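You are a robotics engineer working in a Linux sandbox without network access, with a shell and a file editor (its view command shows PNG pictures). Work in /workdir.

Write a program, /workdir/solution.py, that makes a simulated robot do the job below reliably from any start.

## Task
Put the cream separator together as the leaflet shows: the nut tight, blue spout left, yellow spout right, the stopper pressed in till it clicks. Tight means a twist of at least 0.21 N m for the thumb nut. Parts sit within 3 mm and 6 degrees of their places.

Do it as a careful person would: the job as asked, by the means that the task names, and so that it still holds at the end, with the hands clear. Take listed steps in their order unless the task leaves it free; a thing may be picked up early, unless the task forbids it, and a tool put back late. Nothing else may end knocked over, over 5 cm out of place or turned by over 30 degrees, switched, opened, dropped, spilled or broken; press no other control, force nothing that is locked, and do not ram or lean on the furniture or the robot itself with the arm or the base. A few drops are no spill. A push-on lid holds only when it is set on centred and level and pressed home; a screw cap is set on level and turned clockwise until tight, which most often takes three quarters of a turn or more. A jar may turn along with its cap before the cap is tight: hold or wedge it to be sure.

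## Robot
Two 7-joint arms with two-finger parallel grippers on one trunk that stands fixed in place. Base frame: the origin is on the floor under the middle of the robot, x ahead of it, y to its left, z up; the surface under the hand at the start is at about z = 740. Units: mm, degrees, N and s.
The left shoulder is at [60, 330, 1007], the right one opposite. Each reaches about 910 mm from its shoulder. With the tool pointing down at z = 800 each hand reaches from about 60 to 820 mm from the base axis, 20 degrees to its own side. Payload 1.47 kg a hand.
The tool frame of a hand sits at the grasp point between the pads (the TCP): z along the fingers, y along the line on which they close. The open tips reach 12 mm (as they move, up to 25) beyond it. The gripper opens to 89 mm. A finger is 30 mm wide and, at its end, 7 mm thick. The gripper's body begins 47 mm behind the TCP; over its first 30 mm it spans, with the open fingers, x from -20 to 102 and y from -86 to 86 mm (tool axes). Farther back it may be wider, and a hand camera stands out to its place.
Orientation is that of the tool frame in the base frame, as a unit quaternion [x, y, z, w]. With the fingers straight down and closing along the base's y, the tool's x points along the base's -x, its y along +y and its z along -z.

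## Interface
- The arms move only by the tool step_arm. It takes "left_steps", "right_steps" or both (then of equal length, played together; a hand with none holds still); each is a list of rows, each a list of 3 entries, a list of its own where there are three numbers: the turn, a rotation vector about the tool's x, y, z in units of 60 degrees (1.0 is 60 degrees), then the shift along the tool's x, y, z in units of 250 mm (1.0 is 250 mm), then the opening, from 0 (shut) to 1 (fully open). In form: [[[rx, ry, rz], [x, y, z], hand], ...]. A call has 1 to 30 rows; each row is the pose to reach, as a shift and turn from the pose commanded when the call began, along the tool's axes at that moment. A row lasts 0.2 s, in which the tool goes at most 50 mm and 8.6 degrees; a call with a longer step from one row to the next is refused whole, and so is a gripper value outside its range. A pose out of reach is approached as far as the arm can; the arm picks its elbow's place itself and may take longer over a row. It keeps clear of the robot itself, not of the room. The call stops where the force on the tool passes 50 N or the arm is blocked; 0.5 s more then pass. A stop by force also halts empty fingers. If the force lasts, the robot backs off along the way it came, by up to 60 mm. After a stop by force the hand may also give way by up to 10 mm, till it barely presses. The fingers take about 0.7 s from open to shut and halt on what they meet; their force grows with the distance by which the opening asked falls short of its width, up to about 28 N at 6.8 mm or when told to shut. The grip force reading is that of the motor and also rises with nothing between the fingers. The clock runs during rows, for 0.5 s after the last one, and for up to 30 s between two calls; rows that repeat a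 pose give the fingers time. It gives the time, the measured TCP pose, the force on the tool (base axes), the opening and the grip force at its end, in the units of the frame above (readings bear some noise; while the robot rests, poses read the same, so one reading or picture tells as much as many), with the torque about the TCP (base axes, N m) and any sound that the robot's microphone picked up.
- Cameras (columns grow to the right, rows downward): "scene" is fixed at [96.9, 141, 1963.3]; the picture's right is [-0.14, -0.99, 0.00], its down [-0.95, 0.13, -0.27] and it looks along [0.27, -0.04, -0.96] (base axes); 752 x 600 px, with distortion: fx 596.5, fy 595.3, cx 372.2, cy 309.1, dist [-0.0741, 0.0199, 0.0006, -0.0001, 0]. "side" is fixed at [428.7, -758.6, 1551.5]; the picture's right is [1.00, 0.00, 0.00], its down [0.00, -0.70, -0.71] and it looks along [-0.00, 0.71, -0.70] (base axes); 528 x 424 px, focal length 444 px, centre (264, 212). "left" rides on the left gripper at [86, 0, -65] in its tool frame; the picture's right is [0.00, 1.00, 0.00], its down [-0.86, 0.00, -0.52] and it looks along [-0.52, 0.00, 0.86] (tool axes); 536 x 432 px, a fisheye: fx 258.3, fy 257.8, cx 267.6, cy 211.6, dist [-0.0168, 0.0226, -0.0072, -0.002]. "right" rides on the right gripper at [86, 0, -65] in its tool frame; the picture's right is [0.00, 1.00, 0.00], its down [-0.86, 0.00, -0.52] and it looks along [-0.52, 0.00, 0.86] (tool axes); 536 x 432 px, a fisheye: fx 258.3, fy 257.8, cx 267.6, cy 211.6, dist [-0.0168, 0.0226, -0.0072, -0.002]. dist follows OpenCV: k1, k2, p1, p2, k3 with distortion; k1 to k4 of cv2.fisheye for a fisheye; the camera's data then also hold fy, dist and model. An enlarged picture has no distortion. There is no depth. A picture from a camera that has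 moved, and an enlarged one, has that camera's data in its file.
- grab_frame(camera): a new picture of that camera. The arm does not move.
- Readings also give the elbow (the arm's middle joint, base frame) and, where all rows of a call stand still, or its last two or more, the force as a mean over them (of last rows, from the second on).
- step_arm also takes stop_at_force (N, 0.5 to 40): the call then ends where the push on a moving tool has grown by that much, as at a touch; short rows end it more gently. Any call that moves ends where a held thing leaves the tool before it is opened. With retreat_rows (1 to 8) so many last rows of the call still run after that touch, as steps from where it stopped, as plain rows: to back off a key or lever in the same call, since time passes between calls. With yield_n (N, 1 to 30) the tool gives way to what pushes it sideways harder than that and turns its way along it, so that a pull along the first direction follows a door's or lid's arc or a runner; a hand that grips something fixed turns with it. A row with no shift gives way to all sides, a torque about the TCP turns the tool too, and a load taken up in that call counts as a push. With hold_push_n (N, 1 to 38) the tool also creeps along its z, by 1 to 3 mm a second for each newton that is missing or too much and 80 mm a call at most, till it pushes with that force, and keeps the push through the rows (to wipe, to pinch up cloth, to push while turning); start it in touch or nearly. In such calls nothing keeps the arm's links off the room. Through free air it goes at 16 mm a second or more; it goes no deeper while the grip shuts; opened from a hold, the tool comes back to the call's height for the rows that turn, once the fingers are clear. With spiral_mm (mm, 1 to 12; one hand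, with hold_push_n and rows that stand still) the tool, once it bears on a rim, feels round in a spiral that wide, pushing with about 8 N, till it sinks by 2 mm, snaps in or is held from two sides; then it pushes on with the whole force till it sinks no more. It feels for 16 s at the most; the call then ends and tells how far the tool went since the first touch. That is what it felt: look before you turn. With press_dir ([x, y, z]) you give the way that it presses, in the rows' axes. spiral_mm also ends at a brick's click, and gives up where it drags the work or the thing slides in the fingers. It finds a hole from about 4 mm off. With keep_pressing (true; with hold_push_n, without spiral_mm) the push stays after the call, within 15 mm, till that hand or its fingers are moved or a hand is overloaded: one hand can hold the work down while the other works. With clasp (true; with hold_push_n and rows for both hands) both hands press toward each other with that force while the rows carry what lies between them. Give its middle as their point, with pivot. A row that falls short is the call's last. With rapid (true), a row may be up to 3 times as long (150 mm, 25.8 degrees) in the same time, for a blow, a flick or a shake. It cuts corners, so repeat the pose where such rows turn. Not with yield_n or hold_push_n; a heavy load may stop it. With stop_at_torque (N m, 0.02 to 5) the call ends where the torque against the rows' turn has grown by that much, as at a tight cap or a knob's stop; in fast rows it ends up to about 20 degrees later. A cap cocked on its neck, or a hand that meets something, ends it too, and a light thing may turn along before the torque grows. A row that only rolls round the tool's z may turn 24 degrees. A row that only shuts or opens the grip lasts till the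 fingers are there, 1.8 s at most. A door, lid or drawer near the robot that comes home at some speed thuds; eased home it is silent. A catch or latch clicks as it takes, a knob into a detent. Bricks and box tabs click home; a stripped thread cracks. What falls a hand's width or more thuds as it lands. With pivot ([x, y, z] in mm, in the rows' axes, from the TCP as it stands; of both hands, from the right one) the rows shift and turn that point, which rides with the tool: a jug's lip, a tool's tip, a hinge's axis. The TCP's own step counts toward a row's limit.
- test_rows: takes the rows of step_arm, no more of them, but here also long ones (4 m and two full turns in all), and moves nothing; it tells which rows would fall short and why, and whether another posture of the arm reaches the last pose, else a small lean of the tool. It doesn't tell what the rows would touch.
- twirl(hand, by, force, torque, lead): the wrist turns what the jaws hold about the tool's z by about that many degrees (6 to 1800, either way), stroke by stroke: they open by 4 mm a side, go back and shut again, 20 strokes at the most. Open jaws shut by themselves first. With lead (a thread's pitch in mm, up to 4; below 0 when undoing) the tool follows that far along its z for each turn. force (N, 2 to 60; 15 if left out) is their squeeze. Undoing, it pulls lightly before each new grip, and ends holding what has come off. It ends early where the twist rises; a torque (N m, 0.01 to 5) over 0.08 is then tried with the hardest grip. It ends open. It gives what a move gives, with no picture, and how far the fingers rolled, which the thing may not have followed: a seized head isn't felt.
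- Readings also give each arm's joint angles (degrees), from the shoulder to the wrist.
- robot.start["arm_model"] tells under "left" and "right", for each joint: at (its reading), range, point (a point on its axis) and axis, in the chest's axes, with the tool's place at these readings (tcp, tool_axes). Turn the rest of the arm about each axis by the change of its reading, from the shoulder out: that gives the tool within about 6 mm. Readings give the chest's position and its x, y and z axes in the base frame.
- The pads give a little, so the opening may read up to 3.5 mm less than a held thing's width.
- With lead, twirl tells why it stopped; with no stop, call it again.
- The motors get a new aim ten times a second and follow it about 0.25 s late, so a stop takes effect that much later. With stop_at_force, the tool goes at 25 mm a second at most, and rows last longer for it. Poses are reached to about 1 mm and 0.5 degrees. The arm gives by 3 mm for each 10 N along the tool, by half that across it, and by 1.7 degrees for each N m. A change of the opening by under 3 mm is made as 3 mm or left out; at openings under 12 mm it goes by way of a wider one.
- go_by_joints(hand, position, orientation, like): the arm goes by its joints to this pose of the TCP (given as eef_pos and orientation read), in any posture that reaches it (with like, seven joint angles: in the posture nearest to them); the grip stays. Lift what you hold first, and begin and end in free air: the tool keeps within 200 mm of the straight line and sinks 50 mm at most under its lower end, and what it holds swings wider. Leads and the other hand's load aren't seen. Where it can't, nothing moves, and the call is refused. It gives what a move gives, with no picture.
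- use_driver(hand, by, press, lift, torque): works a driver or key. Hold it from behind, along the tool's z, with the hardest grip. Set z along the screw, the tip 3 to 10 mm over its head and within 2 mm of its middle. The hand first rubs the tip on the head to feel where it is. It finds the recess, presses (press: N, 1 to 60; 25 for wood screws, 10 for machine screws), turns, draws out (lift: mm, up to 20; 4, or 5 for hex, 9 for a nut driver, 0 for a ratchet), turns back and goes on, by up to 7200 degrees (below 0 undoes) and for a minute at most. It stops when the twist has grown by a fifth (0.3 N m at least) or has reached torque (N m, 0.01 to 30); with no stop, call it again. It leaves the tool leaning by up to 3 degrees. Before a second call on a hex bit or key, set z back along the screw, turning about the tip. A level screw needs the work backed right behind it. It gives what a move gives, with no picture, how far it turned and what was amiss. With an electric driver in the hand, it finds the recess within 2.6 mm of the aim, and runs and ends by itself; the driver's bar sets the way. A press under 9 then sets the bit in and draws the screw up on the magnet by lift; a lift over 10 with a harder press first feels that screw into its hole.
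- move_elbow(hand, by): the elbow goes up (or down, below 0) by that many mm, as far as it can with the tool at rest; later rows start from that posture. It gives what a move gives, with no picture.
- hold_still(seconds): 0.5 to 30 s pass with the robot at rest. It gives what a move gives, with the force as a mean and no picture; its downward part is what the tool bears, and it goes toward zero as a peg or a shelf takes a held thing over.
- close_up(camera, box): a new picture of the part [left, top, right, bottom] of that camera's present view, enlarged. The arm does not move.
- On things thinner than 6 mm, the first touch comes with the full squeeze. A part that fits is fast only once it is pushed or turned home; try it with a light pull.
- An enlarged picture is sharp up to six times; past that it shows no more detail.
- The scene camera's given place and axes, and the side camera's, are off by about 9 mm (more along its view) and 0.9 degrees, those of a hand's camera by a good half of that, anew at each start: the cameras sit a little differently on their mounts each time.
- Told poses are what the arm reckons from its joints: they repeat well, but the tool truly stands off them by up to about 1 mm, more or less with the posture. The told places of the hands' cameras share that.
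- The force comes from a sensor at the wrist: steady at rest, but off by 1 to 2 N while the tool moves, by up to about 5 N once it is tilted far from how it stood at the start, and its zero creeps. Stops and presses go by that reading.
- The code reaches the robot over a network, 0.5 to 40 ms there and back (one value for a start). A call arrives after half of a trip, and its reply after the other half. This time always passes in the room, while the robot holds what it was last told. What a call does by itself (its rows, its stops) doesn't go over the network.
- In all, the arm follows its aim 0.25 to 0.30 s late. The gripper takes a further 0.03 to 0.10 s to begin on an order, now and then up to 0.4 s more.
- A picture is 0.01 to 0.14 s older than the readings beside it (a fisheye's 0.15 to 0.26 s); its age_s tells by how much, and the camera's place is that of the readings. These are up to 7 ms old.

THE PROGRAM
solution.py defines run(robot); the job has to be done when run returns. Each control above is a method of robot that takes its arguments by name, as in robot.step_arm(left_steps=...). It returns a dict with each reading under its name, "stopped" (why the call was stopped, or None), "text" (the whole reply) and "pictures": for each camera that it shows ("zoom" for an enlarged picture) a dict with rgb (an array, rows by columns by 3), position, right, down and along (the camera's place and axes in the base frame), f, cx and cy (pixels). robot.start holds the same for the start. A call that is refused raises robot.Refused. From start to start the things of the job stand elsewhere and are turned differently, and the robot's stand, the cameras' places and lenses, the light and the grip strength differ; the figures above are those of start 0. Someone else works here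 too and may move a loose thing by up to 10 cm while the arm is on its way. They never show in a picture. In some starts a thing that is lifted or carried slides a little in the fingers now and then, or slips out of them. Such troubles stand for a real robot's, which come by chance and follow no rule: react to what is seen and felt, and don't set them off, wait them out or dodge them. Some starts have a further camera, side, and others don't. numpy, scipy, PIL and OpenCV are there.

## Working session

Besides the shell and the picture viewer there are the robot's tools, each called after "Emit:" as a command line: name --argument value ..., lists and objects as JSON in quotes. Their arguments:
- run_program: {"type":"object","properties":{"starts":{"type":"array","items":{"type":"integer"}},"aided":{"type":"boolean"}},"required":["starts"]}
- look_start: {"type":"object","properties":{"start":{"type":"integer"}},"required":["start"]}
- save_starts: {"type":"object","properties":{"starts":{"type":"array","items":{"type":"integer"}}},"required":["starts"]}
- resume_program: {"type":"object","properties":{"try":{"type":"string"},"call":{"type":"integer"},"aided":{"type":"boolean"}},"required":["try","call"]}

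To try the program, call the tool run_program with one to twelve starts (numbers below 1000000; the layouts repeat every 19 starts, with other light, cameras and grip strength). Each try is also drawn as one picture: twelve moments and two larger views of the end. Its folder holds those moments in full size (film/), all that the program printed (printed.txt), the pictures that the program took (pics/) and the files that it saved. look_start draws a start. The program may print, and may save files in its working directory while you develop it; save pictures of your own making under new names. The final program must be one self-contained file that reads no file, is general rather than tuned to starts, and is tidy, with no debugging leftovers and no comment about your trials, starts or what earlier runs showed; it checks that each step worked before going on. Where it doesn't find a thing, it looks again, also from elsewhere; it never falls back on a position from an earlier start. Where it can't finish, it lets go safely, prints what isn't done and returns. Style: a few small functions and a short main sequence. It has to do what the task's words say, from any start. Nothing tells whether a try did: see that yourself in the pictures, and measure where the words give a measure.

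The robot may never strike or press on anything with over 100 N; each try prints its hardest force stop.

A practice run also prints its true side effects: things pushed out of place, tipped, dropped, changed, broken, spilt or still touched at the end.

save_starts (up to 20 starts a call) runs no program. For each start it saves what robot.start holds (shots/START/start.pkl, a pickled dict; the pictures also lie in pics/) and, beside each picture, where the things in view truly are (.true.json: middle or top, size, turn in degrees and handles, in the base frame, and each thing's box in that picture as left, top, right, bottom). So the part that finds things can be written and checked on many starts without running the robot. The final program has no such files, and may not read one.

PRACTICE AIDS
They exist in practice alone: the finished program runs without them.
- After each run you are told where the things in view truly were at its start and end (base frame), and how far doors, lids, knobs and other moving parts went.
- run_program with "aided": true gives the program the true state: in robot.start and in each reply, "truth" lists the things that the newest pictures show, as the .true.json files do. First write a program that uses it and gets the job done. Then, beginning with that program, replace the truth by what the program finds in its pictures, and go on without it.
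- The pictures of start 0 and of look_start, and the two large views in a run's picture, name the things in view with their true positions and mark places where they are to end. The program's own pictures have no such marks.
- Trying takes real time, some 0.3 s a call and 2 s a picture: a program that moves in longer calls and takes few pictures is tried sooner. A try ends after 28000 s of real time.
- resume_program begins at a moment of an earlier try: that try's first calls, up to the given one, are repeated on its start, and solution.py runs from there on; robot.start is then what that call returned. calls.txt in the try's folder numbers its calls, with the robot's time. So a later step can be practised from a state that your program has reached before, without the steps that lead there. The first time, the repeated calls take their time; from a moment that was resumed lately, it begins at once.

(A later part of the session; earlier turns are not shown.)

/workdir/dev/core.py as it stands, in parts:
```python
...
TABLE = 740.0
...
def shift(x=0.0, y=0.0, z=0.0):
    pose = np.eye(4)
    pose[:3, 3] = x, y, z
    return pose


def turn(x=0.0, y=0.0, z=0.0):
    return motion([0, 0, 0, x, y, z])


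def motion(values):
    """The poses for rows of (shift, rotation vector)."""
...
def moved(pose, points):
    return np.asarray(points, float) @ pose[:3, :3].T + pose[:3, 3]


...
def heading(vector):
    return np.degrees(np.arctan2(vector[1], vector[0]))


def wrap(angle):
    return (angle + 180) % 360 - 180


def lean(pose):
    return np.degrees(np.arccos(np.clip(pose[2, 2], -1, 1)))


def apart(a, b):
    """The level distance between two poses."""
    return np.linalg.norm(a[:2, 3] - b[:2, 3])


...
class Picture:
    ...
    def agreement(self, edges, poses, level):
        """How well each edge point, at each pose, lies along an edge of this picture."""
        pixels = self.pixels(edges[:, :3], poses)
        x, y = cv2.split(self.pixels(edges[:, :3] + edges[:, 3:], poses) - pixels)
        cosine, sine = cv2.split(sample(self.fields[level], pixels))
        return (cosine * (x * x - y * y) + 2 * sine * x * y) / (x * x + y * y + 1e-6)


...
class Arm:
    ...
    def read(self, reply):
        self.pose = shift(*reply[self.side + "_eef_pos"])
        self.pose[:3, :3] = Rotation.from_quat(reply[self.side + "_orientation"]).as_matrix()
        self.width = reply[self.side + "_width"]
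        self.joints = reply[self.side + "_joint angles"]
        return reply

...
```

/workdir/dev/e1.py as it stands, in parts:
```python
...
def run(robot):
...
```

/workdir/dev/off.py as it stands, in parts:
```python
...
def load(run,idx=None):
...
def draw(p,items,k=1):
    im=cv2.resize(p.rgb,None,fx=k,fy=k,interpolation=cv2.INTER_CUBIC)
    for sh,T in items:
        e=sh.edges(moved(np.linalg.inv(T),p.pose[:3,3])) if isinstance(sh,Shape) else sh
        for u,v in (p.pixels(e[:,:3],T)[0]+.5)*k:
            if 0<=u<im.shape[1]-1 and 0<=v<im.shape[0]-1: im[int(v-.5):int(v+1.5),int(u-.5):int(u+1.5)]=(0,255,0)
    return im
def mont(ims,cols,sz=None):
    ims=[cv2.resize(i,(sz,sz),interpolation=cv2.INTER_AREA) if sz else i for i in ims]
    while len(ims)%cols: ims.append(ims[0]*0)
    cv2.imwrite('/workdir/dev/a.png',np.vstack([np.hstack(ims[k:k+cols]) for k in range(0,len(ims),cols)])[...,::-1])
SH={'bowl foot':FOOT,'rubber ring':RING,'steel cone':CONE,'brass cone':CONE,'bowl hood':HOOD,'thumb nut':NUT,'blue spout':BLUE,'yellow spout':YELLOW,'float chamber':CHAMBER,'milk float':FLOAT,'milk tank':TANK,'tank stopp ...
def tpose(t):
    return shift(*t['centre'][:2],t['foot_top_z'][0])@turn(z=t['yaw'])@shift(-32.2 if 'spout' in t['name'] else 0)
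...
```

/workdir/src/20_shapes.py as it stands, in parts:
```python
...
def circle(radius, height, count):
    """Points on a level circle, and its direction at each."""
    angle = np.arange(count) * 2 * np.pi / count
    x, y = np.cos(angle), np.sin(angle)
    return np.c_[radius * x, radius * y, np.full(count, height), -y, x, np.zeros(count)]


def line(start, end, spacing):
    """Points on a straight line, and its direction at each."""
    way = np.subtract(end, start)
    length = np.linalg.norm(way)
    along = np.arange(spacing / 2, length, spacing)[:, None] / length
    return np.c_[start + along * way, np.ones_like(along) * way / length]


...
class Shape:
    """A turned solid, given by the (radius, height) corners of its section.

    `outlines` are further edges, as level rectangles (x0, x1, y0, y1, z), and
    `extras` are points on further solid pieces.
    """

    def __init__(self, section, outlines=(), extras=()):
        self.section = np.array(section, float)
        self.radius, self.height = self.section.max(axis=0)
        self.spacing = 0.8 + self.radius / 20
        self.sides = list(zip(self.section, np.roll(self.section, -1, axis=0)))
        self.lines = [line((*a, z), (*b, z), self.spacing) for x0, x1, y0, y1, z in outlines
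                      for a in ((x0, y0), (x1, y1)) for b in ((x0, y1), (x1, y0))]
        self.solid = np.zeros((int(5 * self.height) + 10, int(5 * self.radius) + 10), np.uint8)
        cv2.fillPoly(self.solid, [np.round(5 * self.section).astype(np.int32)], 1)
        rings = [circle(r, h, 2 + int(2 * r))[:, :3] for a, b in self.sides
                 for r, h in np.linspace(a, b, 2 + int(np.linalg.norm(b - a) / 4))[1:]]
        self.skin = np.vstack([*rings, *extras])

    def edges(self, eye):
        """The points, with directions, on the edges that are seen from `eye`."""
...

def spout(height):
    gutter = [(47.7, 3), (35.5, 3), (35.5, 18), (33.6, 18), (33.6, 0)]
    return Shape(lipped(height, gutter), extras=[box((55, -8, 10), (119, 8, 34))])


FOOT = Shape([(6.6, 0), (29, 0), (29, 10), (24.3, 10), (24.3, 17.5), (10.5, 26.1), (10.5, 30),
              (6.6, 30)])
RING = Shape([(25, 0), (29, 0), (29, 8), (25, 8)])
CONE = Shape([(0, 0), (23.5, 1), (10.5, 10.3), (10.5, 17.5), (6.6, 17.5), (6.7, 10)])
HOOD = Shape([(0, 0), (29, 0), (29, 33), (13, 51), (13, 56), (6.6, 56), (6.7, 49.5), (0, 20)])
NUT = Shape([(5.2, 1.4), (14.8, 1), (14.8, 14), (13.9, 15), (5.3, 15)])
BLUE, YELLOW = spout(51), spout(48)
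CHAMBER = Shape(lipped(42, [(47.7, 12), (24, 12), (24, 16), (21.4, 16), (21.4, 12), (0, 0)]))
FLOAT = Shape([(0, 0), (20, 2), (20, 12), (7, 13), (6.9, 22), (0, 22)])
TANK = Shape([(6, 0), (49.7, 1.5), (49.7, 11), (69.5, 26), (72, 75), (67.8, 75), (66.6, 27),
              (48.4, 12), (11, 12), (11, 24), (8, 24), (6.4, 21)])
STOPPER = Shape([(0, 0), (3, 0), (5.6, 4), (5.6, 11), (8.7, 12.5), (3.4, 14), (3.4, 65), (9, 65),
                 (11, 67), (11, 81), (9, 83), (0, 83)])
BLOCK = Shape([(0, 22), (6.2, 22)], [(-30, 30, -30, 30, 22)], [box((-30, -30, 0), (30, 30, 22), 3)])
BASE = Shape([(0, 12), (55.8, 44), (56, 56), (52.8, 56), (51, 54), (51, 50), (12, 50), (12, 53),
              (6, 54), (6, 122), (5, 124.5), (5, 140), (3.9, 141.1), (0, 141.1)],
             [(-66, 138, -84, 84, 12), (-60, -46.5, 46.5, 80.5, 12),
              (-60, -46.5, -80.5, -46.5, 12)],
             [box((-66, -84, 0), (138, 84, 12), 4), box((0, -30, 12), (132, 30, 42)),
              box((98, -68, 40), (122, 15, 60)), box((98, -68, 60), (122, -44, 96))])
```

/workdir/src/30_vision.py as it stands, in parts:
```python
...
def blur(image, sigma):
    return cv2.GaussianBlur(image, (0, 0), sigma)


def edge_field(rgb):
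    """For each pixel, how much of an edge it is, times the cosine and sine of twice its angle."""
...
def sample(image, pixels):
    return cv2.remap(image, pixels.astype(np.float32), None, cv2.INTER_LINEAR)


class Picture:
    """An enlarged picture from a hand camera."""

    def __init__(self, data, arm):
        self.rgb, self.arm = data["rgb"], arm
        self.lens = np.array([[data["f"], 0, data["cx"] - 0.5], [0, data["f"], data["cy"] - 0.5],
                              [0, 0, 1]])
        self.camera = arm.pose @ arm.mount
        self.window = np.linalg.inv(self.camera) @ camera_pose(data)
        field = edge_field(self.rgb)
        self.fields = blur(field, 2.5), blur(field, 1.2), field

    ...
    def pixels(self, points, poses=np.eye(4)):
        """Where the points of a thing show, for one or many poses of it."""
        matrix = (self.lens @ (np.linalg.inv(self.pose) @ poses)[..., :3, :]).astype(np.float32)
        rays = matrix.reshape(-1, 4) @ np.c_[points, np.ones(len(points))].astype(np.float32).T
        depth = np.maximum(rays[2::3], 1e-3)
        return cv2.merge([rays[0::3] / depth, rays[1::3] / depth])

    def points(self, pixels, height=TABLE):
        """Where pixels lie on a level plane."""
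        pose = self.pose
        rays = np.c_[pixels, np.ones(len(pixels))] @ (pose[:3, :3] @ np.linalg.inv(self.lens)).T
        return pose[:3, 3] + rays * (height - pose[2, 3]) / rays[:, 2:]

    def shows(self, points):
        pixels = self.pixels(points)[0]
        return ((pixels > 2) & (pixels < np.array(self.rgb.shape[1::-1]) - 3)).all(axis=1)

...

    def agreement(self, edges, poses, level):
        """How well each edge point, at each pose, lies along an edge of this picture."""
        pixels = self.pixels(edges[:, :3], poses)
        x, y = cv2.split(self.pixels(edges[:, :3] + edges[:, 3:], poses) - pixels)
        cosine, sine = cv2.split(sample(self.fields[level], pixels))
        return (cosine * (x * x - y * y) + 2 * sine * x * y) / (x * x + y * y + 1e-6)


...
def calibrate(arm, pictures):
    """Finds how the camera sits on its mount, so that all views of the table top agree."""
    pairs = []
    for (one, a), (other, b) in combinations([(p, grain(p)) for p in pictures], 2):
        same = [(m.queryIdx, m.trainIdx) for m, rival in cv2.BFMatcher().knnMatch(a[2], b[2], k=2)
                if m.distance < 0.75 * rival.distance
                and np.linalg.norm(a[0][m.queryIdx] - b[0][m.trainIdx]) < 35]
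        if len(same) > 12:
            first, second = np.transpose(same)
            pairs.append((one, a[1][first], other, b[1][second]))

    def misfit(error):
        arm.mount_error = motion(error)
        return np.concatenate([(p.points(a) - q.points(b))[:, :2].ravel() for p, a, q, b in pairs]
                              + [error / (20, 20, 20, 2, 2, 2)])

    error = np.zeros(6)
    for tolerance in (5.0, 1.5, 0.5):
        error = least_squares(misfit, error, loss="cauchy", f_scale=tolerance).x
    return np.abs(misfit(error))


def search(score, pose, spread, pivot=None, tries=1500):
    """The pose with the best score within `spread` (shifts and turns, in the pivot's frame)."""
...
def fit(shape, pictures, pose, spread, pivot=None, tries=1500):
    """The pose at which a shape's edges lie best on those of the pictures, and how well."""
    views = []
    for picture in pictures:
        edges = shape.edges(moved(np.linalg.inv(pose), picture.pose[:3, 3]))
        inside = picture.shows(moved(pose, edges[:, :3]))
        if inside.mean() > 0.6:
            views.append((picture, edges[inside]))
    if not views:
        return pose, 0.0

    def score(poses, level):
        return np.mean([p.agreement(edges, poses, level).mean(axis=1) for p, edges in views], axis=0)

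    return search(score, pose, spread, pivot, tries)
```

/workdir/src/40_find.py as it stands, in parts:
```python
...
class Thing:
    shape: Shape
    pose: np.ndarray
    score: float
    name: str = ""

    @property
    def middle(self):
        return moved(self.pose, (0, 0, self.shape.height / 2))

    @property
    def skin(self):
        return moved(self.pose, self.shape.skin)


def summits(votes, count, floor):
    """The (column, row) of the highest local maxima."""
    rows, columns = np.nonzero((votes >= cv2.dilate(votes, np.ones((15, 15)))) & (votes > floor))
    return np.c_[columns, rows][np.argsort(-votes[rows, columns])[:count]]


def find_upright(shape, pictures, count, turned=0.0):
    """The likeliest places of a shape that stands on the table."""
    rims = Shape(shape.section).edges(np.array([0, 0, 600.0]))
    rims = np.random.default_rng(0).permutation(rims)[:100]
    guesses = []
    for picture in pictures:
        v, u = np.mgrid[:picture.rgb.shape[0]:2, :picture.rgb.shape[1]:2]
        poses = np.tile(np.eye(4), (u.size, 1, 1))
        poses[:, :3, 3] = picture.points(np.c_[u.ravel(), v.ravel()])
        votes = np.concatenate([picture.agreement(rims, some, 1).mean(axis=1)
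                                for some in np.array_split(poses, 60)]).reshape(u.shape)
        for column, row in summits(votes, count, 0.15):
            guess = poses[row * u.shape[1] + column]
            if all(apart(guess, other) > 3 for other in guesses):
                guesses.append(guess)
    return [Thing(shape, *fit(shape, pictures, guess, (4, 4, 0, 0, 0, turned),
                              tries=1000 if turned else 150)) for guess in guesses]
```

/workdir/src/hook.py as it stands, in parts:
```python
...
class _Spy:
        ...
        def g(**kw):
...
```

View /workdir/dev/a.png

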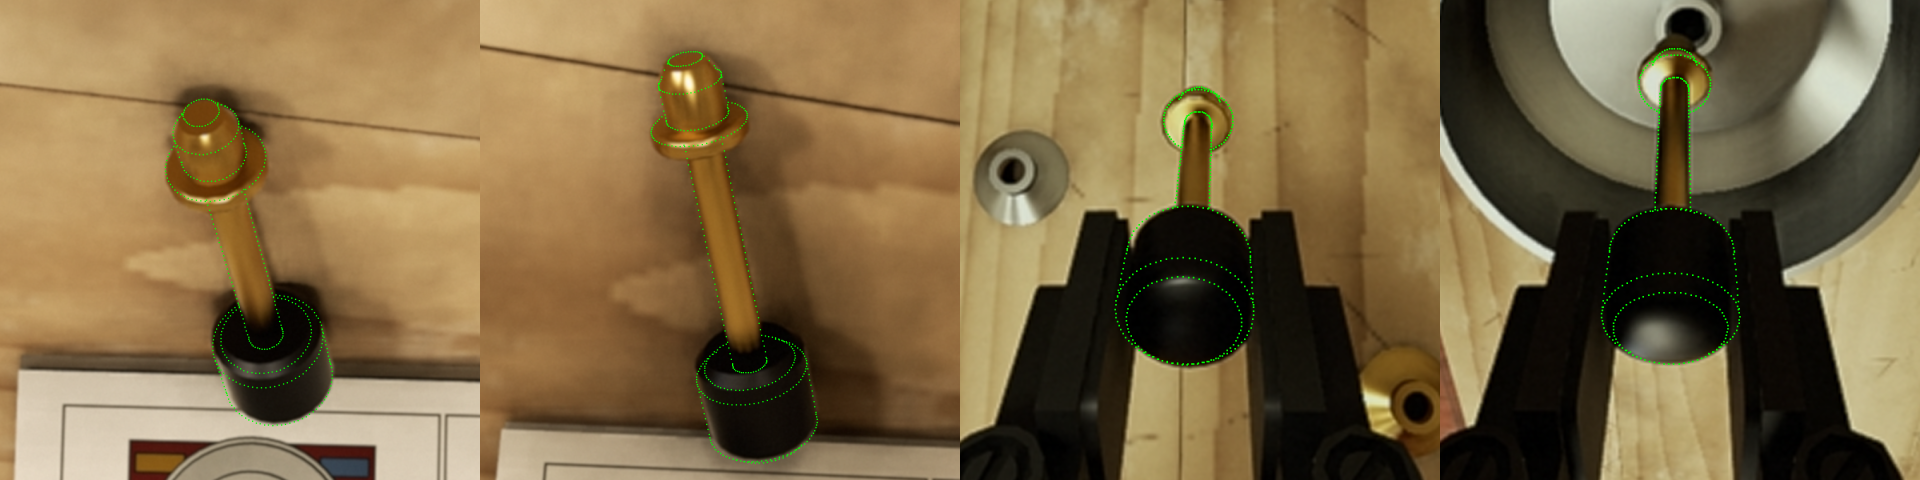

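```bash
cd /workdir && python - <<'E'
s=open('src/20_shapes.py').read()
a=s.index('STOPPER ='); b=s.index('BLOCK =')
s=s[:a]+'''STOPPER = Shape([(0, 0), (3.5, 0), (5.6, 4), (5.6, 11), (8.6, 12.3), (3.4, 14), (3.4, 63), (9, 63),
                 (11, 65), (11, 81), (9, 83), (0, 83)])
'''+s[b:].rstrip('\n')+'''
LEAFLET = np.array([(0.364 * z, y, z) for y in range(-210, 211, 6) for z in range(0, 270, 6)])


'''
s=s.replace("self.spacing = 0.8 + self.radius / 20\n","self.spacing = 0.8 + self.radius / 20\n")
s=s.replace("        self.skin = np.vstack([*rings, *extras])\n","""        self.skin = np.vstack([*rings, *extras])
        self.length = 2 * np.pi * self.section[:, 0].sum() + self.spacing * sum(map(len, self.lines))
""")
open('src/20_shapes.py','w').write(s)
s=open('src/40_find.py').read()
s=s.replace('''    @property
    def skin(self):''','''    @property
    def evidence(self):
        """The score, weighted so that long outlines count for more than short ones."""
        return self.score * np.sqrt(self.shape.length)

    @property
    def skin(self):''')
s+='''def find_stopper(pictures):
    """The likeliest poses of the stopper, lying or standing, with its knob on a dark spot."""
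    found = []
    for picture in pictures:
        scale = picture.lens[0, 0] / (picture.pose[2, 3] - TABLE)
        shade = np.log(picture.rgb.max(axis=2).astype(np.float32) + 15)
        guesses = []
        for spot in summits(blur(shade, 14 * scale) - blur(shade, 5 * scale), 8, 0.3):
            knob = shift(*picture.points([spot], TABLE + 84)[0])
            guesses.append(fit(STOPPER, [picture], knob @ shift(z=-73), (5, 5, 0, 0, 0, 0), knob, 300))
            knob = shift(*picture.points([spot], TABLE + 11)[0])
            guesses += [fit(STOPPER, [picture], knob @ turn(z=yaw) @ turn(y=88) @ shift(z=-73),
                            (4, 4, 0, 0, 0, 18), knob, 600) for yaw in range(0, 360, 30)]
        for pose, _ in sorted(guesses, key=lambda guess: -guess[1])[:2]:
            knob = shift(*moved(pose, (0, 0, 73))) @ turn(z=heading(pose[:3, 2]))
            spread = (5, 5, 8, 0, 16, 8) if lean(pose) > 45 else (3, 3, 3, 0, 0, 0)
            found.append(Thing(STOPPER, *fit(STOPPER, pictures, pose, spread, knob, 3000)))
    return found


def tint(pictures, points):
    """How much bluer (above 0) or yellower than the table the points look; NaN if unseen."""
    values = []
    for picture in pictures:
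        colours = sample(picture.rgb, picture.pixels(points))[0]
        values.append(np.where(picture.shows(points), blueness(colours) - picture.arm.wood, np.nan))
    return np.ma.median(np.ma.masked_invalid(values), axis=0).filled(np.nan)


def blueness(colours):
    red, green, blue = np.moveaxis(colours + 8.0, -1, 0)
    return np.log(blue / np.minimum(red, green))


def find_tube(pictures, pose, sign):
    """Turns a spout's pose so that x runs along its blue (sign 1) or yellow (-1) tube."""
    fan = np.vstack([circle(r, 37 - 0.15 * r, 360)[:, :3] for r in range(70, 116, 5)])
    colour = np.clip(np.nan_to_num(sign * tint(pictures, moved(pose, fan))) - 0.45, 0, 0.3) / 0.3
    around = colour.reshape(-1, 360).mean(axis=0)
    yaw = np.argmax(sum(np.roll(around, k) * (10 - abs(k)) for k in range(-9, 10)))
    return pose @ turn(z=yaw), around[yaw]


def find_leaflet(pictures, base):
    """The pose of the middle of the leaflet's front edge, which stands behind the base."""
    face = LEAFLET[::7]
    around = np.vstack([line((x, -220, 0), (x, 220, 0), 10) for x in (-4, -12, -24)]
                       + [line((0, y, 0), (96, y, 265), 10) for y in (-230, -216, 216, 230)])[:, :3]
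    papers = [(p, np.where(blueness(p.rgb) > p.arm.wood + 0.2, p.rgb[..., 1] > 120, False)
               .astype(np.float32) - 0.3) for p in pictures]

    def score(poses, _):
        return sum(sample(paper, p.pixels(face, poses)).mean(axis=1)
                   - sample(paper, p.pixels(around, poses)).mean(axis=1) for p, paper in papers)

    return search(score, base @ shift(300, 250), (130, 250, 0, 0, 0, 25), tries=4000)[0]


NAMES = {FOOT: "bowl foot", RING: "rubber ring", CONE: "steel cone", HOOD: "bowl hood",
         NUT: "thumb nut", BLUE: "blue spout", YELLOW: "yellow spout", CHAMBER: "float chamber",
         FLOAT: "milk float", TANK: "milk tank", STOPPER: "tank stopper", BLOCK: "tap block"}


def identify(thing, pictures):
    """Names a thing, by its colour where the shape does not tell."""
    thing.name = NAMES[thing.shape]
    if thing.shape in (BLUE, YELLOW):
        thing.pose, colour = find_tube(pictures, thing.pose, 1 if thing.shape is BLUE else -1)
        thing.score *= colour > 0.4
    elif thing.shape is CONE:
        skirt = moved(thing.pose, circle(17, 5.5, 40)[:, :3])
        if np.nanmedian(tint(pictures, skirt)) < -0.15:
            thing.name = "brass cone"


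def find_things(pictures, shapes=NAMES):
    """All loose things in the pictures; where two claim one place, the better founded wins."""
    found = find_stopper(pictures) if STOPPER in shapes else []
    for shape in (shape for shape in shapes if shape is not STOPPER):
        found += find_upright(shape, pictures, 8 if shape in (CONE, BLOCK) else 4,
                              45 * (shape is BLOCK))
    found = [thing for thing in found if thing.evidence > 9]
    for thing in found:
        identify(thing, pictures)
    things = []
    for thing in sorted(found, key=lambda thing: -thing.evidence):
        if thing.score and not any(overlap(thing, other) for other in things):
            things.append(thing)
    return things


def overlap(one, other):
    gap = np.linalg.norm((one.middle - other.middle)[:2])
    return gap < 0.9 * (one.shape.radius + other.shape.radius)


'''
open('src/40_find.py','w').write(s)
s=open('src/30_vision.py').read()
s=s.replace("    return np.abs(misfit(error))","    arm.wood = np.median([blueness(picture.rgb) for picture in pictures])\n    return np.abs(misfit(error))")
open('src/30_vision.py','w').write(s)
E
cat > dev/t3.py <<'E'
from off import *
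from multiprocessing import Pool
CAL=pickle.load(open('cal14.pkl','rb')); R={}
def one(run):
    A,P=load(run)
    for s in A:
        A[s].mount_error=CAL[run][s]
        A[s].wood=np.median(np.concatenate([blueness(p.rgb)[(p.rgb[...,1]>90)&(p.rgb[...,0]>1.08*p.rgb[...,1])] for p in P if p.arm is A[s]]))
    TT=list({(t['name'],tuple(t['centre'])):t for p in P for t in p.truth if t['name'] in SH}.values())
    V=[P[k] for k in(0,1,2,3,4,8,9,10,11)]; t0=time.time()
    b=max(find_upright(BASE,P[:1],2,30),key=lambda t:t.score); lf=find_leaflet(V,b.pose); o=f'{run[-2:]} wood {A["left"].wood:.2f} {A["right"].wood:.2f} leaf {lf[:2,3]-b.pose[:2,3]} {heading(lf[:3,0]):.1f}\n '
    F=find_things(V)
    for f in F:
        m=[t for t in TT if t['name']==f.name and np.linalg.norm((t['centre']-f.middle)[:2])<40]
        if not m: o+=f' FALSE[{f.name} {f.middle.round()} {f.evidence:.0f}]'; continue
        t=m[0]; TT.remove(t); o+=f' {f.name[:2]}{f.name[-3:]} {f.evidence:.0f}'
        if f.shape is STOPPER: o+=f'{f.middle-t["centre"]}{lean(f.pose)-t["tilt"]:.0f}'
        elif apart(f.pose,tpose(t))>1.5: o+=f'(e{apart(f.pose,tpose(t)):.1f})'
        if 'spout' in f.name: o+=f'(y{wrap(heading(f.pose[:3,0])-t["yaw"]):.0f})'
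        if f.shape is CONE: o+='(%.1f)'%np.nanmedian(tint(V,moved(f.pose,circle(17,5.5,40)[:,:3])))
    out=np.vstack([line((0,-210,0),(0,210,0),3),line((0,-210,0),(96,-210,265),3),line((0,210,0),(96,210,265),3)])
    return o+f' MISSED {[(t["name"],t["centre"]) for t in TT]} {time.time()-t0:.0f}s',draw(P[2],[(out,lf)]+[(f.shape,f.pose) for f in F if f.shape is STOPPER])
cv2.setNumThreads(1)
R=Pool(2).map(one,list(CAL))
for r in R: print(r[0])
mont([r[1] for r in R],5,380)
E
cd dev && OMP_NUM_THREADS=1 python t3.py
```

```text
19 wood -0.45 -0.43 leaf [236.29 266.17] 15.5
  miank 62(e1.6) blout 35(y-1) booot 32 yeout 29(y1) flber 28 mioat 25 taock 24 brone 23(-0.7) thnut 22 boood 22 stone 20(0.1) stone 19(0.1) stone 18(0.1) ruing 18 taper 15[ 1.37 -0.46 -0.12]-2 FALSE[tank stopper [ 192. -467.  754.] 9] MISSED [] 38s
20 wood -0.45 -0.41 leaf [299.25 205.32] -7.2
  miank 63 boood 37 blout 36(y0) yeout 32(y-0) booot 30 flber 25 stone 24(0.2) stone 23(0.2) stone 23(0.2) brone 22(-0.5) taock 19 ruing 18 thnut 18 mioat 16 taper 13[-0.48 -0.08 -0.1 ]-0 FALSE[tank stopper [768. 306. 752.] 12] FALSE[thumb nut [647. -42. 748.] 10] MISSED [] 39s
25 wood -0.35 -0.31 leaf [309.28 232.53] 1.5
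  miank 72 boood 42 blout 33(y1) booot 32 yeout 31(y1) flber 26(e1.7) stone 23(0.2) thnut 23 brone 22(-0.6) taock 22 stone 22(0.1) stone 20(0.1) ruing 17 mioat 17 FALSE[float chamber [ 578. -580.  761.] 12] FALSE[tank stopper [957. 509. 740.] 10] taper 10[ 2.08  0.63 -2.52]-6 FALSE[tank stopper [960. 572. 750.] 10] FALSE[tap block [933. 145. 751.] 9] MISSED [] 37s
27 wood -0.35 -0.34 leaf [301.13 304.14] 1.5
  miank 65(e1.5) blout 32(y0) brone 31(-0.6) boood 31 mioat 28 yeout 27(y0) flber 26 stone 25(0.1) stone 24(0.1) stone 24(e1.7)(0.1) booot 23(e1.8) taock 23 thnut 21(e1.6) taper 16[1.7  2.09 0.37]-1 ruing 14 FALSE[thumb nut [808.  93. 748.] 12] FALSE[tank stopper [604. 191. 755.] 11] FALSE[tank stopper [ 187. -482.  755.] 10] FALSE[tank stopper [586. 229. 755.] 9] MISSED [] 40s
29 wood -0.38 -0.36 leaf [259.57 281.98] -11.8
  miank 71 boood 36 blout 34(y1) yeout 32(y0) flber 30 booot 29 mioat 27 stone 26(0.2) taock 26 stone 24(0.1) stone 24(0.1) brone 23(-0.6) ruing 21 thnut 21 FALSE[thumb nut [877. 438. 748.] 12] FALSE[float chamber [479.   2. 761.] 9] FALSE[tap block [914. 142. 751.] 9] MISSED [('tank stopper', [599.0, 78.0, 757.0])] 38s
32 wood -0.36 -0.36 leaf [286.84 265.32] -2.4
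  miank 57 blout 32(y-0) yeout 31(y-1) boood 27 brone 25(-0.5) flber 24 thnut 22 mioat 22 stone 20(0.1) stone 20(0.1) stone 18(0.2) taock 18 booot 16 taper 10[1.35 0.42 1.01]1 FALSE[tap block [ 774. -286.  751.] 10] MISSED [('rubber ring', [330.0, 597.0, 744.0])] 38s
34 wood -0.45 -0.42 leaf [280.02 308.99] -0.0
  miank 65(e1.7) blout 31(y1) flber 30 yeout 29(e2.0)(y-1) boood 28 booot 25 mioat 25(e1.8) stone 23(0.2) stone 21(e1.9)(0.2) taock 21 brone 19(e1.5)(-0.6) stone 19(0.2) thnut 19 ruing 16 FALSE[thumb nut [812. 390. 748.] 11] taper 11[ 0.18 -0.14 -0.67]-3 FALSE[tank stopper [ 474. -711.  746.] 10] MISSED [] 37s
40 wood -0.37 -0.37 leaf [292.91 248.88] 6.8
  miank 64 boood 40 blout 34(y0) booot 29 mioat 28 stone 27(0.1) brone 24(-0.6) taock 23 stone 23(0.1) flber 23 stone 21(0.1) thnut 20 ruing 15 FALSE[float chamber [ 672. -190.  761.] 10] FALSE[tank stopper [ 184. -489.  745.] 10] MISSED [('yellow spout', [675.0, -225.0, 764.0]), ('tank stopper', [741.0, -15.0, 750.0])] 38s
49 wood -0.34 -0.33 leaf [247.11 317.53] 0.8
  miank 50 booot 33 yeout 30(y0) boood 30 blout 28(y0) mioat 25(e1.6) brone 24(-0.6) flber 22 stone 22(0.2) stone 21(0.2) stone 20(0.2) taper 20[-1.18 -0.61 -0.26]0 thnut 18 ruing 17 FALSE[tank stopper [ 381. -560.  743.] 11] FALSE[tank stopper [188. 482. 744.] 10] FALSE[thumb nut [ 701. -104.  748.] 10] FALSE[yellow spout [578. -49. 764.] 9] MISSED [('tap block', [627.0, 110.0, 751.0])] 40s
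```

View /workdir/dev/a.png

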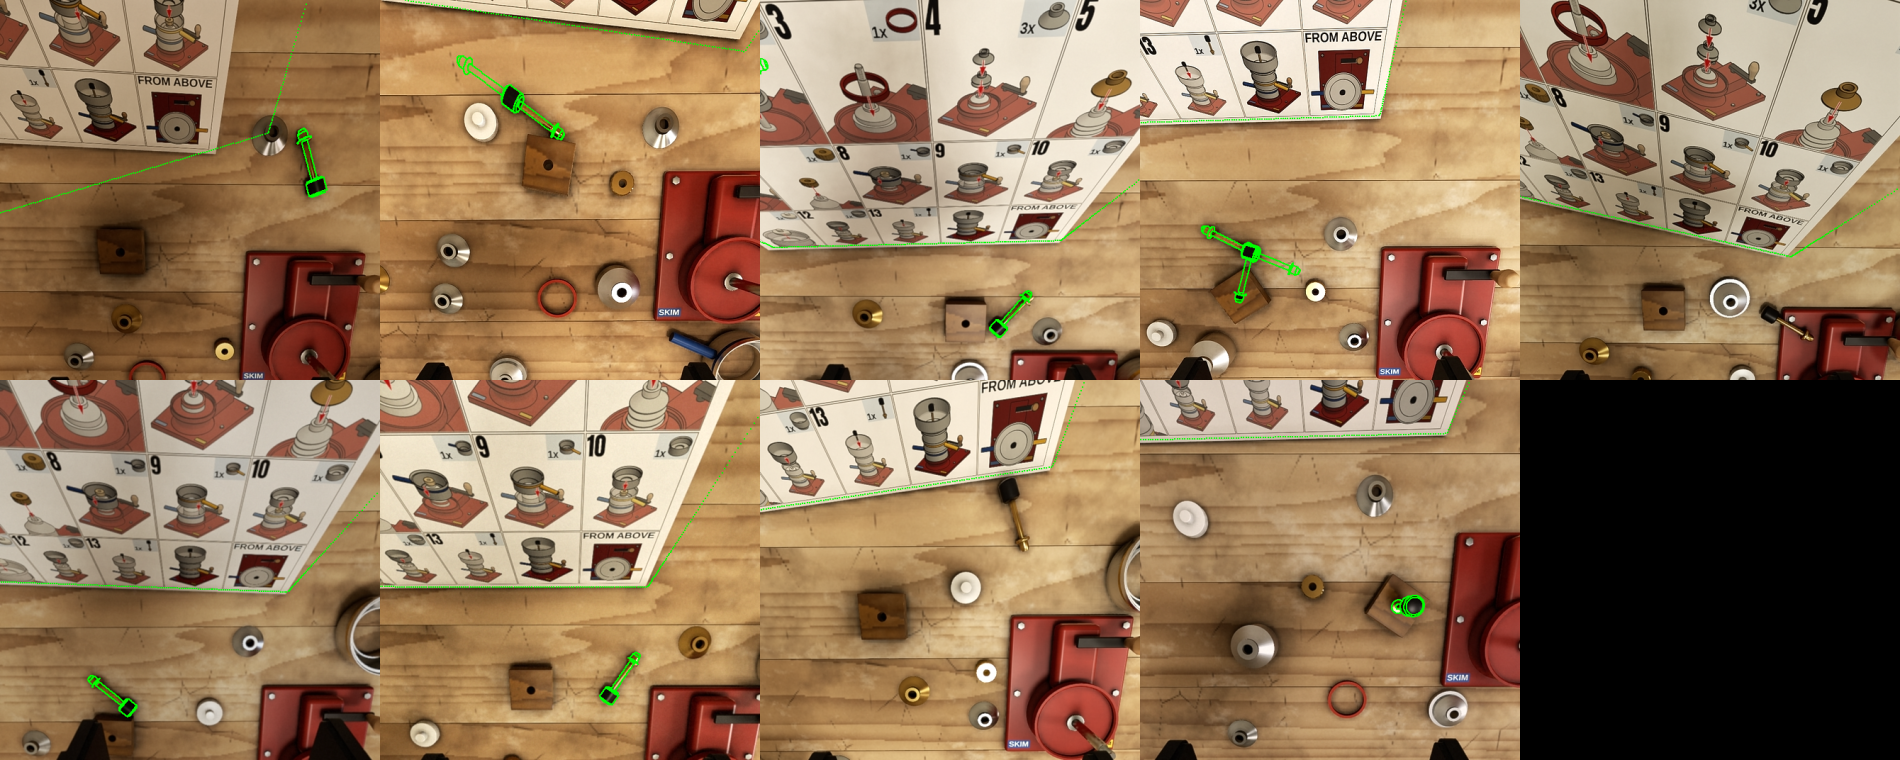

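```bash
cd /workdir && cat > dev/t1.py <<'E'
from off import *
CAL=pickle.load(open('cal14.pkl','rb')); ims=[]
for run,n in(('014_start32','rubber ring'),('014_start40','yellow spout'),('014_start27','float chamber')):
    A,P=load(run)
    for s in A: A[s].mount_error=CAL[run][s]; A[s].wood=-.37
    t=[t for p in P for t in p.truth if t['name']==n][0]; T=tpose(t); sh=SH[n]
    for k in(0,1,2,3,4,8,9,10,11):
        if P[k].shows([T[:3,3]])[0]:
            C=find_upright(sh,[P[k]],4); g=fit(sh,[P[k]],T,(2,2,0,0,0,0))
            rims = np.random.default_rng(0).permutation(Shape(sh.section).edges(np.array([0, 0, 600.0])))
            print(run,k,g[1],[P[k].agreement(rims[:m],g[0],l).mean().round(2) for m in(100,999) for l in(0,1,2)],[(c.pose[:2,3]-T[:2,3],round(float(c.score),2)) for c in C]); ims.append(draw(P[k],[(sh,c.pose) for c in C]))
mont(ims,6,320)
E
cd dev && python t1.py | sed 's/np.float32//g;s/array//g'
```

```text
014_start32 4 0.5270093 [(0.25), (0.32), (0.51), (0.24), (0.31), (0.48)] [(([ 355.83, -281.02]), 0.29), (([141.77, -45.3 ]), 0.37), (([4.7 , 0.32]), 0.31), (([ -15.83, -206.89]), 0.28)]
014_start40 0 0.546628 [(0.17), (0.23), (0.32), (0.16), (0.21), (0.27)] [(([-265.86,  444.96]), 0.12), (([-1.53,  0.31]), 0.53), (([-143.42,  288.64]), 0.12), (([-295.33,  279.77]), 0.1)]
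014_start40 9 0.4632006 [(0.25), (0.31), (0.41), (0.24), (0.32), (0.47)] [(([0.09, 0.97]), 0.48), (([-192.12,   94.9 ]), 0.2), (([-63.09, 107.55]), 0.1), (([-53.23,  70.52]), 0.08)]
014_start27 11 0.39890775 [(0.18), (0.25), (0.42), (0.21), (0.26), (0.34)] [(([ 64.76, 214.82]), 0.27), (([291.25, 147.34]), 0.25), (([-0.22,  0.43]), 0.45), (([190.01, -59.2 ]), 0.11)]
```

View /workdir/dev/a.png

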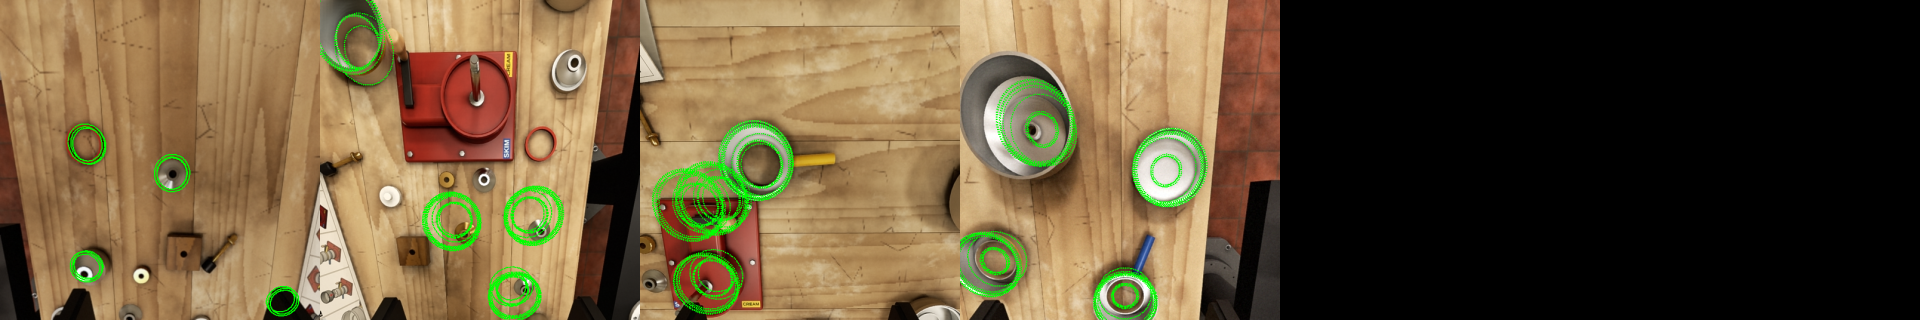

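```bash
cd /workdir && python - <<'E'
s=open('src/40_find.py').read()
a=s.index('def find_upright'); b=s.index('NAMES =')
s=s[:a]+'''def find_upright(shape, pictures, count, turned=0.0):
    """The likeliest places of a shape that stands on the table."""
    rims, guesses = Shape(shape.section), []
    for picture in pictures:
        v, u = np.mgrid[:picture.rgb.shape[0]:2, :picture.rgb.shape[1]:2]
        votes, tiles = np.zeros(u.shape, np.float32), u // 110 * 10 + v // 110
        for tile in (tiles == number for number in np.unique(tiles)):
            places = picture.points(np.c_[u[tile], v[tile]])
            edges = rims.edges(picture.pose[:3, 3] - places.mean(axis=0))
            edges = edges[::1 + len(edges) // 150]
            votes[tile] = picture.agreement(edges, motion(np.c_[places, 0 * places]), 1).mean(axis=1)
        for spot in summits(votes, count, 0.13):
            guess = shift(*picture.points([2 * spot])[0])
            if all(apart(guess, other) > 3 for other in guesses):
                guesses.append(guess)
    return [Thing(shape, *fit(shape, pictures, guess, (5, 5, 0, 0, 0, turned),
                              tries=1200 if turned else 150)) for guess in guesses]


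def find_stopper(pictures):
    """The likeliest poses of the stopper, lying or standing, with its knob on a dark spot."""
    found = []
    for picture in pictures:
        scale = picture.lens[0, 0] / (picture.pose[2, 3] - TABLE)
        dark, guesses = picture.paint("black"), []
        for spot in summits(blur(dark, 5 * scale) - blur(dark, 14 * scale), 8, 0.2):
            for height, poses in ((84, [np.eye(4)]),
                                  (11, [turn(z=yaw) @ turn(y=88) for yaw in range(0, 360, 30)])):
                knob = shift(*picture.points([spot], TABLE + height)[0])
                guesses += [fit(STOPPER, [picture], knob @ pose @ shift(z=-73), (4, 4, 0, 0, 0, 18),
                                knob, 400) for pose in poses]
        for pose, _ in sorted(guesses, key=lambda guess: -guess[1])[:2]:
            knob = shift(*moved(pose, (0, 0, 73))) @ turn(z=heading(pose[:3, 2]))
            spread = (5, 5, 8, 0, 16, 8) if lean(pose) > 45 else (3, 3, 0, 0, 0, 0)
            found.append(Thing(STOPPER, *fit(STOPPER, pictures, pose, spread, knob, 3000)))
    return sorted(found, key=lambda thing: -thing.score)[:1]


def tint(pictures, points):
    """How much bluer (above 0) or yellower than the table the points look from most above."""
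    values = np.zeros(len(points))
    for picture in sorted(pictures, key=lambda p: -apart(p.pose, shift(*points.mean(axis=0)))):
        values = np.where(picture.shows(points), sample(picture.tint(), picture.pixels(points))[0],
                          values)
    return values


def find_tube(pictures, pose, sign):
    """Turns a spout's pose so that x runs along its blue (sign 1) or yellow (-1) tube."""
    fan = np.vstack([circle(r, 37 - 0.15 * r, 360)[:, :3] for r in range(70, 116, 5)])
    colour = np.clip(sign * tint(pictures, moved(pose, fan)) - 0.45, 0, 0.3) / 0.3
    around = colour.reshape(-1, 360).mean(axis=0)
    yaw = np.argmax(sum(np.roll(around, k) * (10 - abs(k)) for k in range(-9, 10)))
    return pose @ turn(z=yaw), around[yaw]


def find_leaflet(pictures, base):
    """The pose of the middle of the leaflet's front edge, which stands behind the base."""
    def border(inset):
        return np.vstack([line((0.45 * inset, -210, inset), (0.45 * inset, 210, inset), 4)]
                         + [line((0, y, 0), (54, y, 120), 4) for y in (inset - 210, 210 - inset)])

    inner, outer = (np.vstack([border(side * inset)[:, :3] for inset in (3, 7, 15, 40)])
                    for side in (1, -1))
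    papers = [(picture, picture.paint("white") - 0.5) for picture in pictures]

    def score(poses, _):
        return sum(sample(paper, p.pixels(inner, poses)).mean(axis=1)
                   - sample(paper, p.pixels(outer, poses)).mean(axis=1) for p, paper in papers)

    return search(score, base @ shift(300, 250), (130, 250, 0, 0, 0, 25), tries=4000)[0]


'''+s[b:]
s=s.replace("np.nanmedian(tint(pictures, skirt)) < -0.15","np.median(tint(pictures, skirt)) < -0.2")
open('src/40_find.py','w').write(s)

s=open('src/30_vision.py').read()
s=s.replace('''class Picture:''','''def blueness(rgb):
    red, green, blue = cv2.split(blur(rgb.astype(np.float32), 0.8) + 8)
    return np.log(blue / np.minimum(red, green))


def ramp(values, low, high):
    return np.clip((values - low) / (high - low), 0, 1).astype(np.float32)


class Picture:''')
s=s.replace('''        field = edge_field(self.rgb)
''','''        self.blueness = blueness(self.rgb)
        field = edge_field(self.rgb)
''')
s=s.replace('''    def agreement(''','''    def tint(self):
        """How much bluer (above 0) or yellower than the table each pixel is."""
        return self.blueness - self.arm.wood

    def paint(self, colour):
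        """How clearly, from 0 to 1, each pixel has this colour."""
        light = cv2.max(self.rgb[..., 0], self.rgb[..., 1]).astype(np.float32)
        if colour == "black":
            return ramp(light, 80, 45)
        if colour == "brass":
            return ramp(self.tint(), -0.1, -0.45)
        return ramp(self.tint(), 0.12, 0.22) * ramp(self.rgb[..., 1] * 1.0, 70, 100)

    def agreement(''')
s=s.replace("    arm.wood = np.median([blueness(picture.rgb) for picture in pictures])\n","    arm.wood = np.median(np.hstack([sample(p.blueness, a[None]) for p, a, _, _ in pairs]))\n")
s=s.replace('''            views.append((picture, edges[inside]))''','''            views.append((picture, edges[inside], [picture.paint(c) for c, _, _ in shape.colours]))''')
s=s.replace('''        return np.mean([p.agreement(edges, poses, level).mean(axis=1) for p, edges in views], axis=0)
''','''        total = 0
        for picture, edges, paints in views:
            total += picture.agreement(edges, poses, level).mean(axis=1)
            facing = poses @ turn(z=heading(moved(np.linalg.inv(pose), picture.pose[:3, 3])))
            for paint, (_, on, beside) in zip(paints, shape.colours):
                total += 0.5 * (sample(paint, picture.pixels(on, facing)).mean(axis=1)
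                                - sample(paint, picture.pixels(beside, facing)).mean(axis=1) - 0.3)
        return total / len(views)
''')
open('src/30_vision.py','w').write(s)

s=open('src/20_shapes.py').read()
s=s.replace('''(x0, x1, y0, y1, z), and
    `extras` are points on further solid pieces.''','''(x0, x1, y0, y1, z), `extras` are
    points on further solid pieces, and `colours` are (colour, points on it, points beside it).''')
s=s.replace("outlines=(), extras=()):\n        self.section = np.array(section, float)","outlines=(), extras=(), colours=()):\n        self.section, self.colours = np.array(section, float), colours")
s=s.replace("(11, 81), (9, 83), (0, 83)])",'''(11, 81), (9, 83), (0, 83)],
                colours=[("brass", stripes(1.5, range(2, 58, 2)), stripes(8, range(20, 54, 2))),
                         ("black", stripes(6, range(66, 82, 2)), stripes(17, range(66, 82, 2)))])''')
s=s.replace('''def spout(height)''','''def stripes(aside, heights):
    return np.array(list(product([0], (-aside, aside), heights)))


def spout(height)''')
s=s.replace("(0.364 * z, y, z)","(0.42 * z, y, z)")
open('src/20_shapes.py','w').write(s)
s=open('dev/t3.py').read()
a=s.index("        A[s].mount_error="); b=s.index("    TT=")
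s=s[:a]+"        calibrate(A[s],[p for p in P if p.arm is A[s]])\n"+s[b:]
s=s.replace("(96,-210,265)","(120,-210,265)").replace("(96,210,265)","(120,210,265)")
s=s.replace("o+=f' {f.name[:2]}{f.name[-3:]} {f.evidence:.0f}'","o+=f' {f.name[:2]}{f.name[-3:]} {f.evidence:.0f}' if f.evidence<20 or f.shape is STOPPER else ''").replace("if f.shape is CONE:","if 0:").replace("if 'spout' in f.name:","if 0:").replace(">1.5",">2")
open('dev/t3.py','w').write(s)
E
cd dev && OMP_NUM_THREADS=1 python t3.py
```

```text
19 wood -0.48 -0.45 leaf [274.78 340.59] -2.3
  taper 29[ 1.4  -0.41 -0.22]-2 stone 19 stone 18 ruing 18 FALSE[thumb nut [758. 528. 748.] 11] FALSE[float chamber [802. 283. 761.] 10] MISSED [] 53s
20 wood -0.45 -0.41 leaf [302.28 217.42] -5.1
  taper 24[-0.36 -0.15  0.14]-0 taock 19 ruing 18 thnut 18 mioat 16 FALSE[thumb nut [647. -42. 748.] 10] FALSE[thumb nut [183. 447. 748.] 10] MISSED [] 52s
25 wood -0.35 -0.31 leaf [306.34 235.66] 1.6
  stone 20 ruing 19 taper 17[ 2.54  1.11 -4.57]6 mioat 17 FALSE[tap block [931. 146. 751.] 10] FALSE[float chamber [815. 202. 761.] 9] MISSED [] 54s
27 wood -0.36 -0.35 leaf [297.25 303.85] 1.4
  taper 29[1.56 2.09 0.51]-1 ruing 14 FALSE[thumb nut [808.  93. 748.] 12] FALSE[milk float [818.  58. 751.] 9] MISSED [] 54s
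29 wood -0.38 -0.37 leaf [258.99 289.84] -11.8
  taper 24[-1.24 -1.82 -0.43]0 FALSE[thumb nut [877. 438. 748.] 12] FALSE[float chamber [479.   2. 761.] 9] FALSE[tap block [914. 142. 751.] 9] MISSED [] 52s
32 wood -0.36 -0.37 leaf [284.35 268.82] -2.3
  stone 20 stone 18 taper 18[ 1.33  0.42 -0.29]-0 taock 18 booot 16 ruing 15 FALSE[tap block [ 774. -286.  751.] 10] FALSE[float chamber [431.  99. 761.] 9] MISSED [] 50s
34 wood -0.46 -0.42 leaf [279.09 312.02] 0.4
 (e2.0) brone 19 stone 19 thnut 19 taper 17[ 0.27  1.23 -3.46]-7 ruing 16 FALSE[thumb nut [812. 390. 748.] 11] FALSE[thumb nut [ 196. -447.  748.] 10] MISSED [] 50s
40 wood -0.37 -0.37 leaf [289.46 252.7 ] 7.1
  taper 24[-2.01 -0.19 -0.26]5 ruing 15 MISSED [] 50s
49 wood -0.35 -0.34 leaf [243.03 317.82] 1.0
  taper 20[-1.7 -0.6  0.5]0 stone 20 thnut 18 ruing 17 FALSE[thumb nut [ 701. -104.  748.] 10] MISSED [('tap block', [627.0, 110.0, 751.0])] 50s
```

View /workdir/dev/a.png

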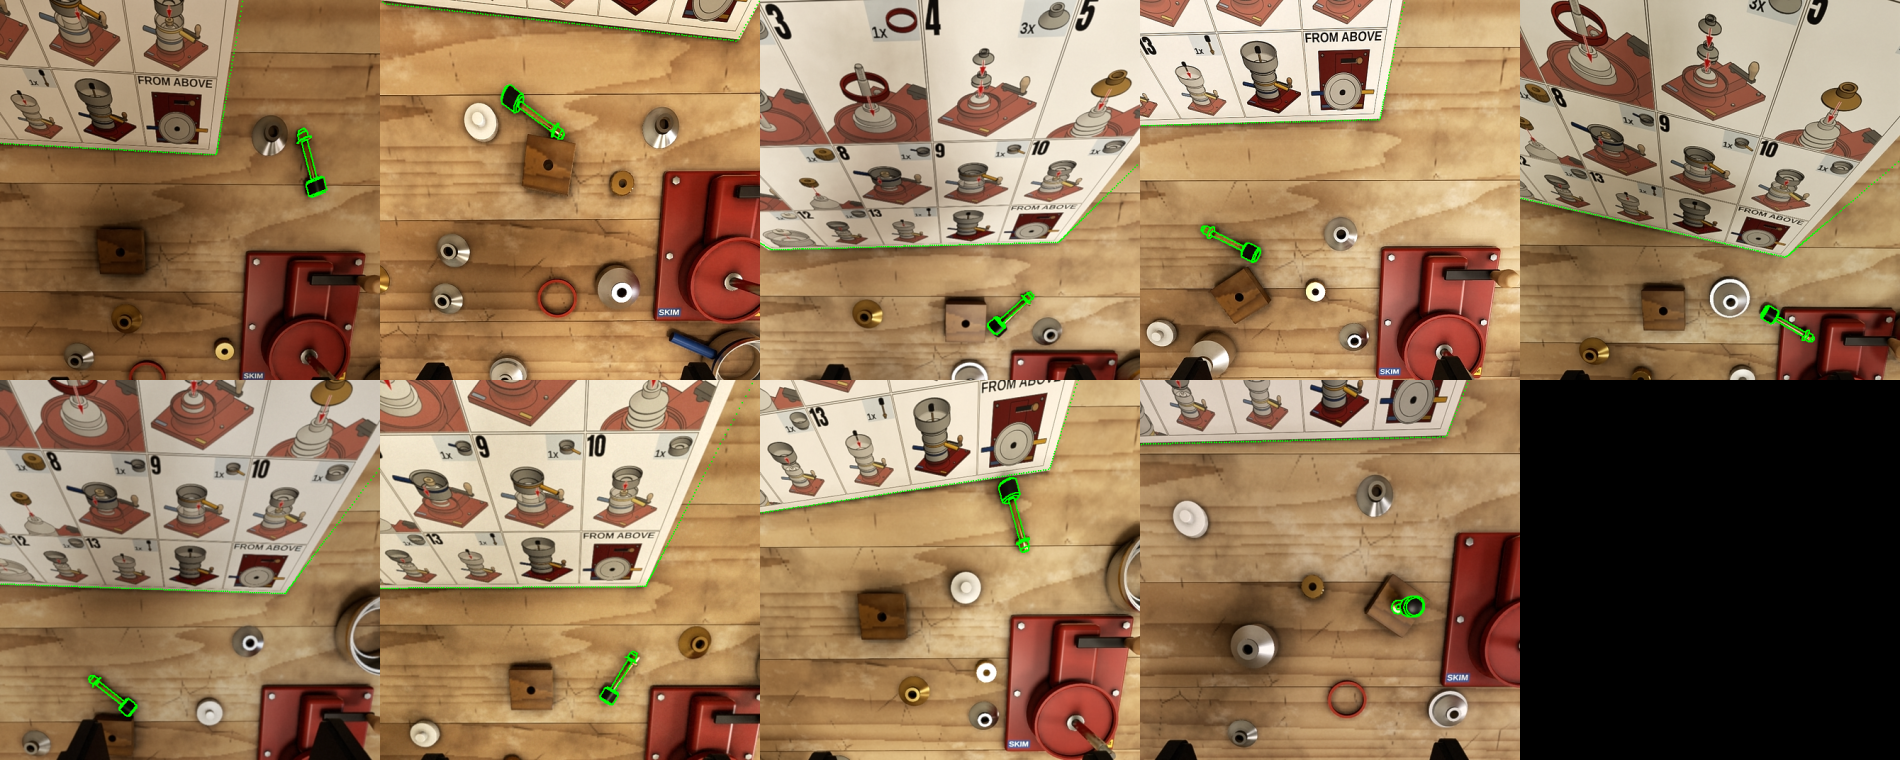

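```bash
cd /workdir
python - <<'E'
import pickle,numpy as np
s=pickle.load(open('shots/0/start.pkl','rb')); m=s['arm_model']['left']
J=m['joints'] if 'joints' in m else m
print(m.keys() if hasattr(m,'keys') else '')
for j in J: print(j)
E
grep -n -i "short\|reach" runs/00[2-5]*/printed.txt | cut -c1-260 | head -12
```

```text
dict_keys(['at', 'range', 'point', 'axis', 'slides', 'tcp', 'tool_axes'])
at
range
point
axis
slides
tcp
tool_axes
```

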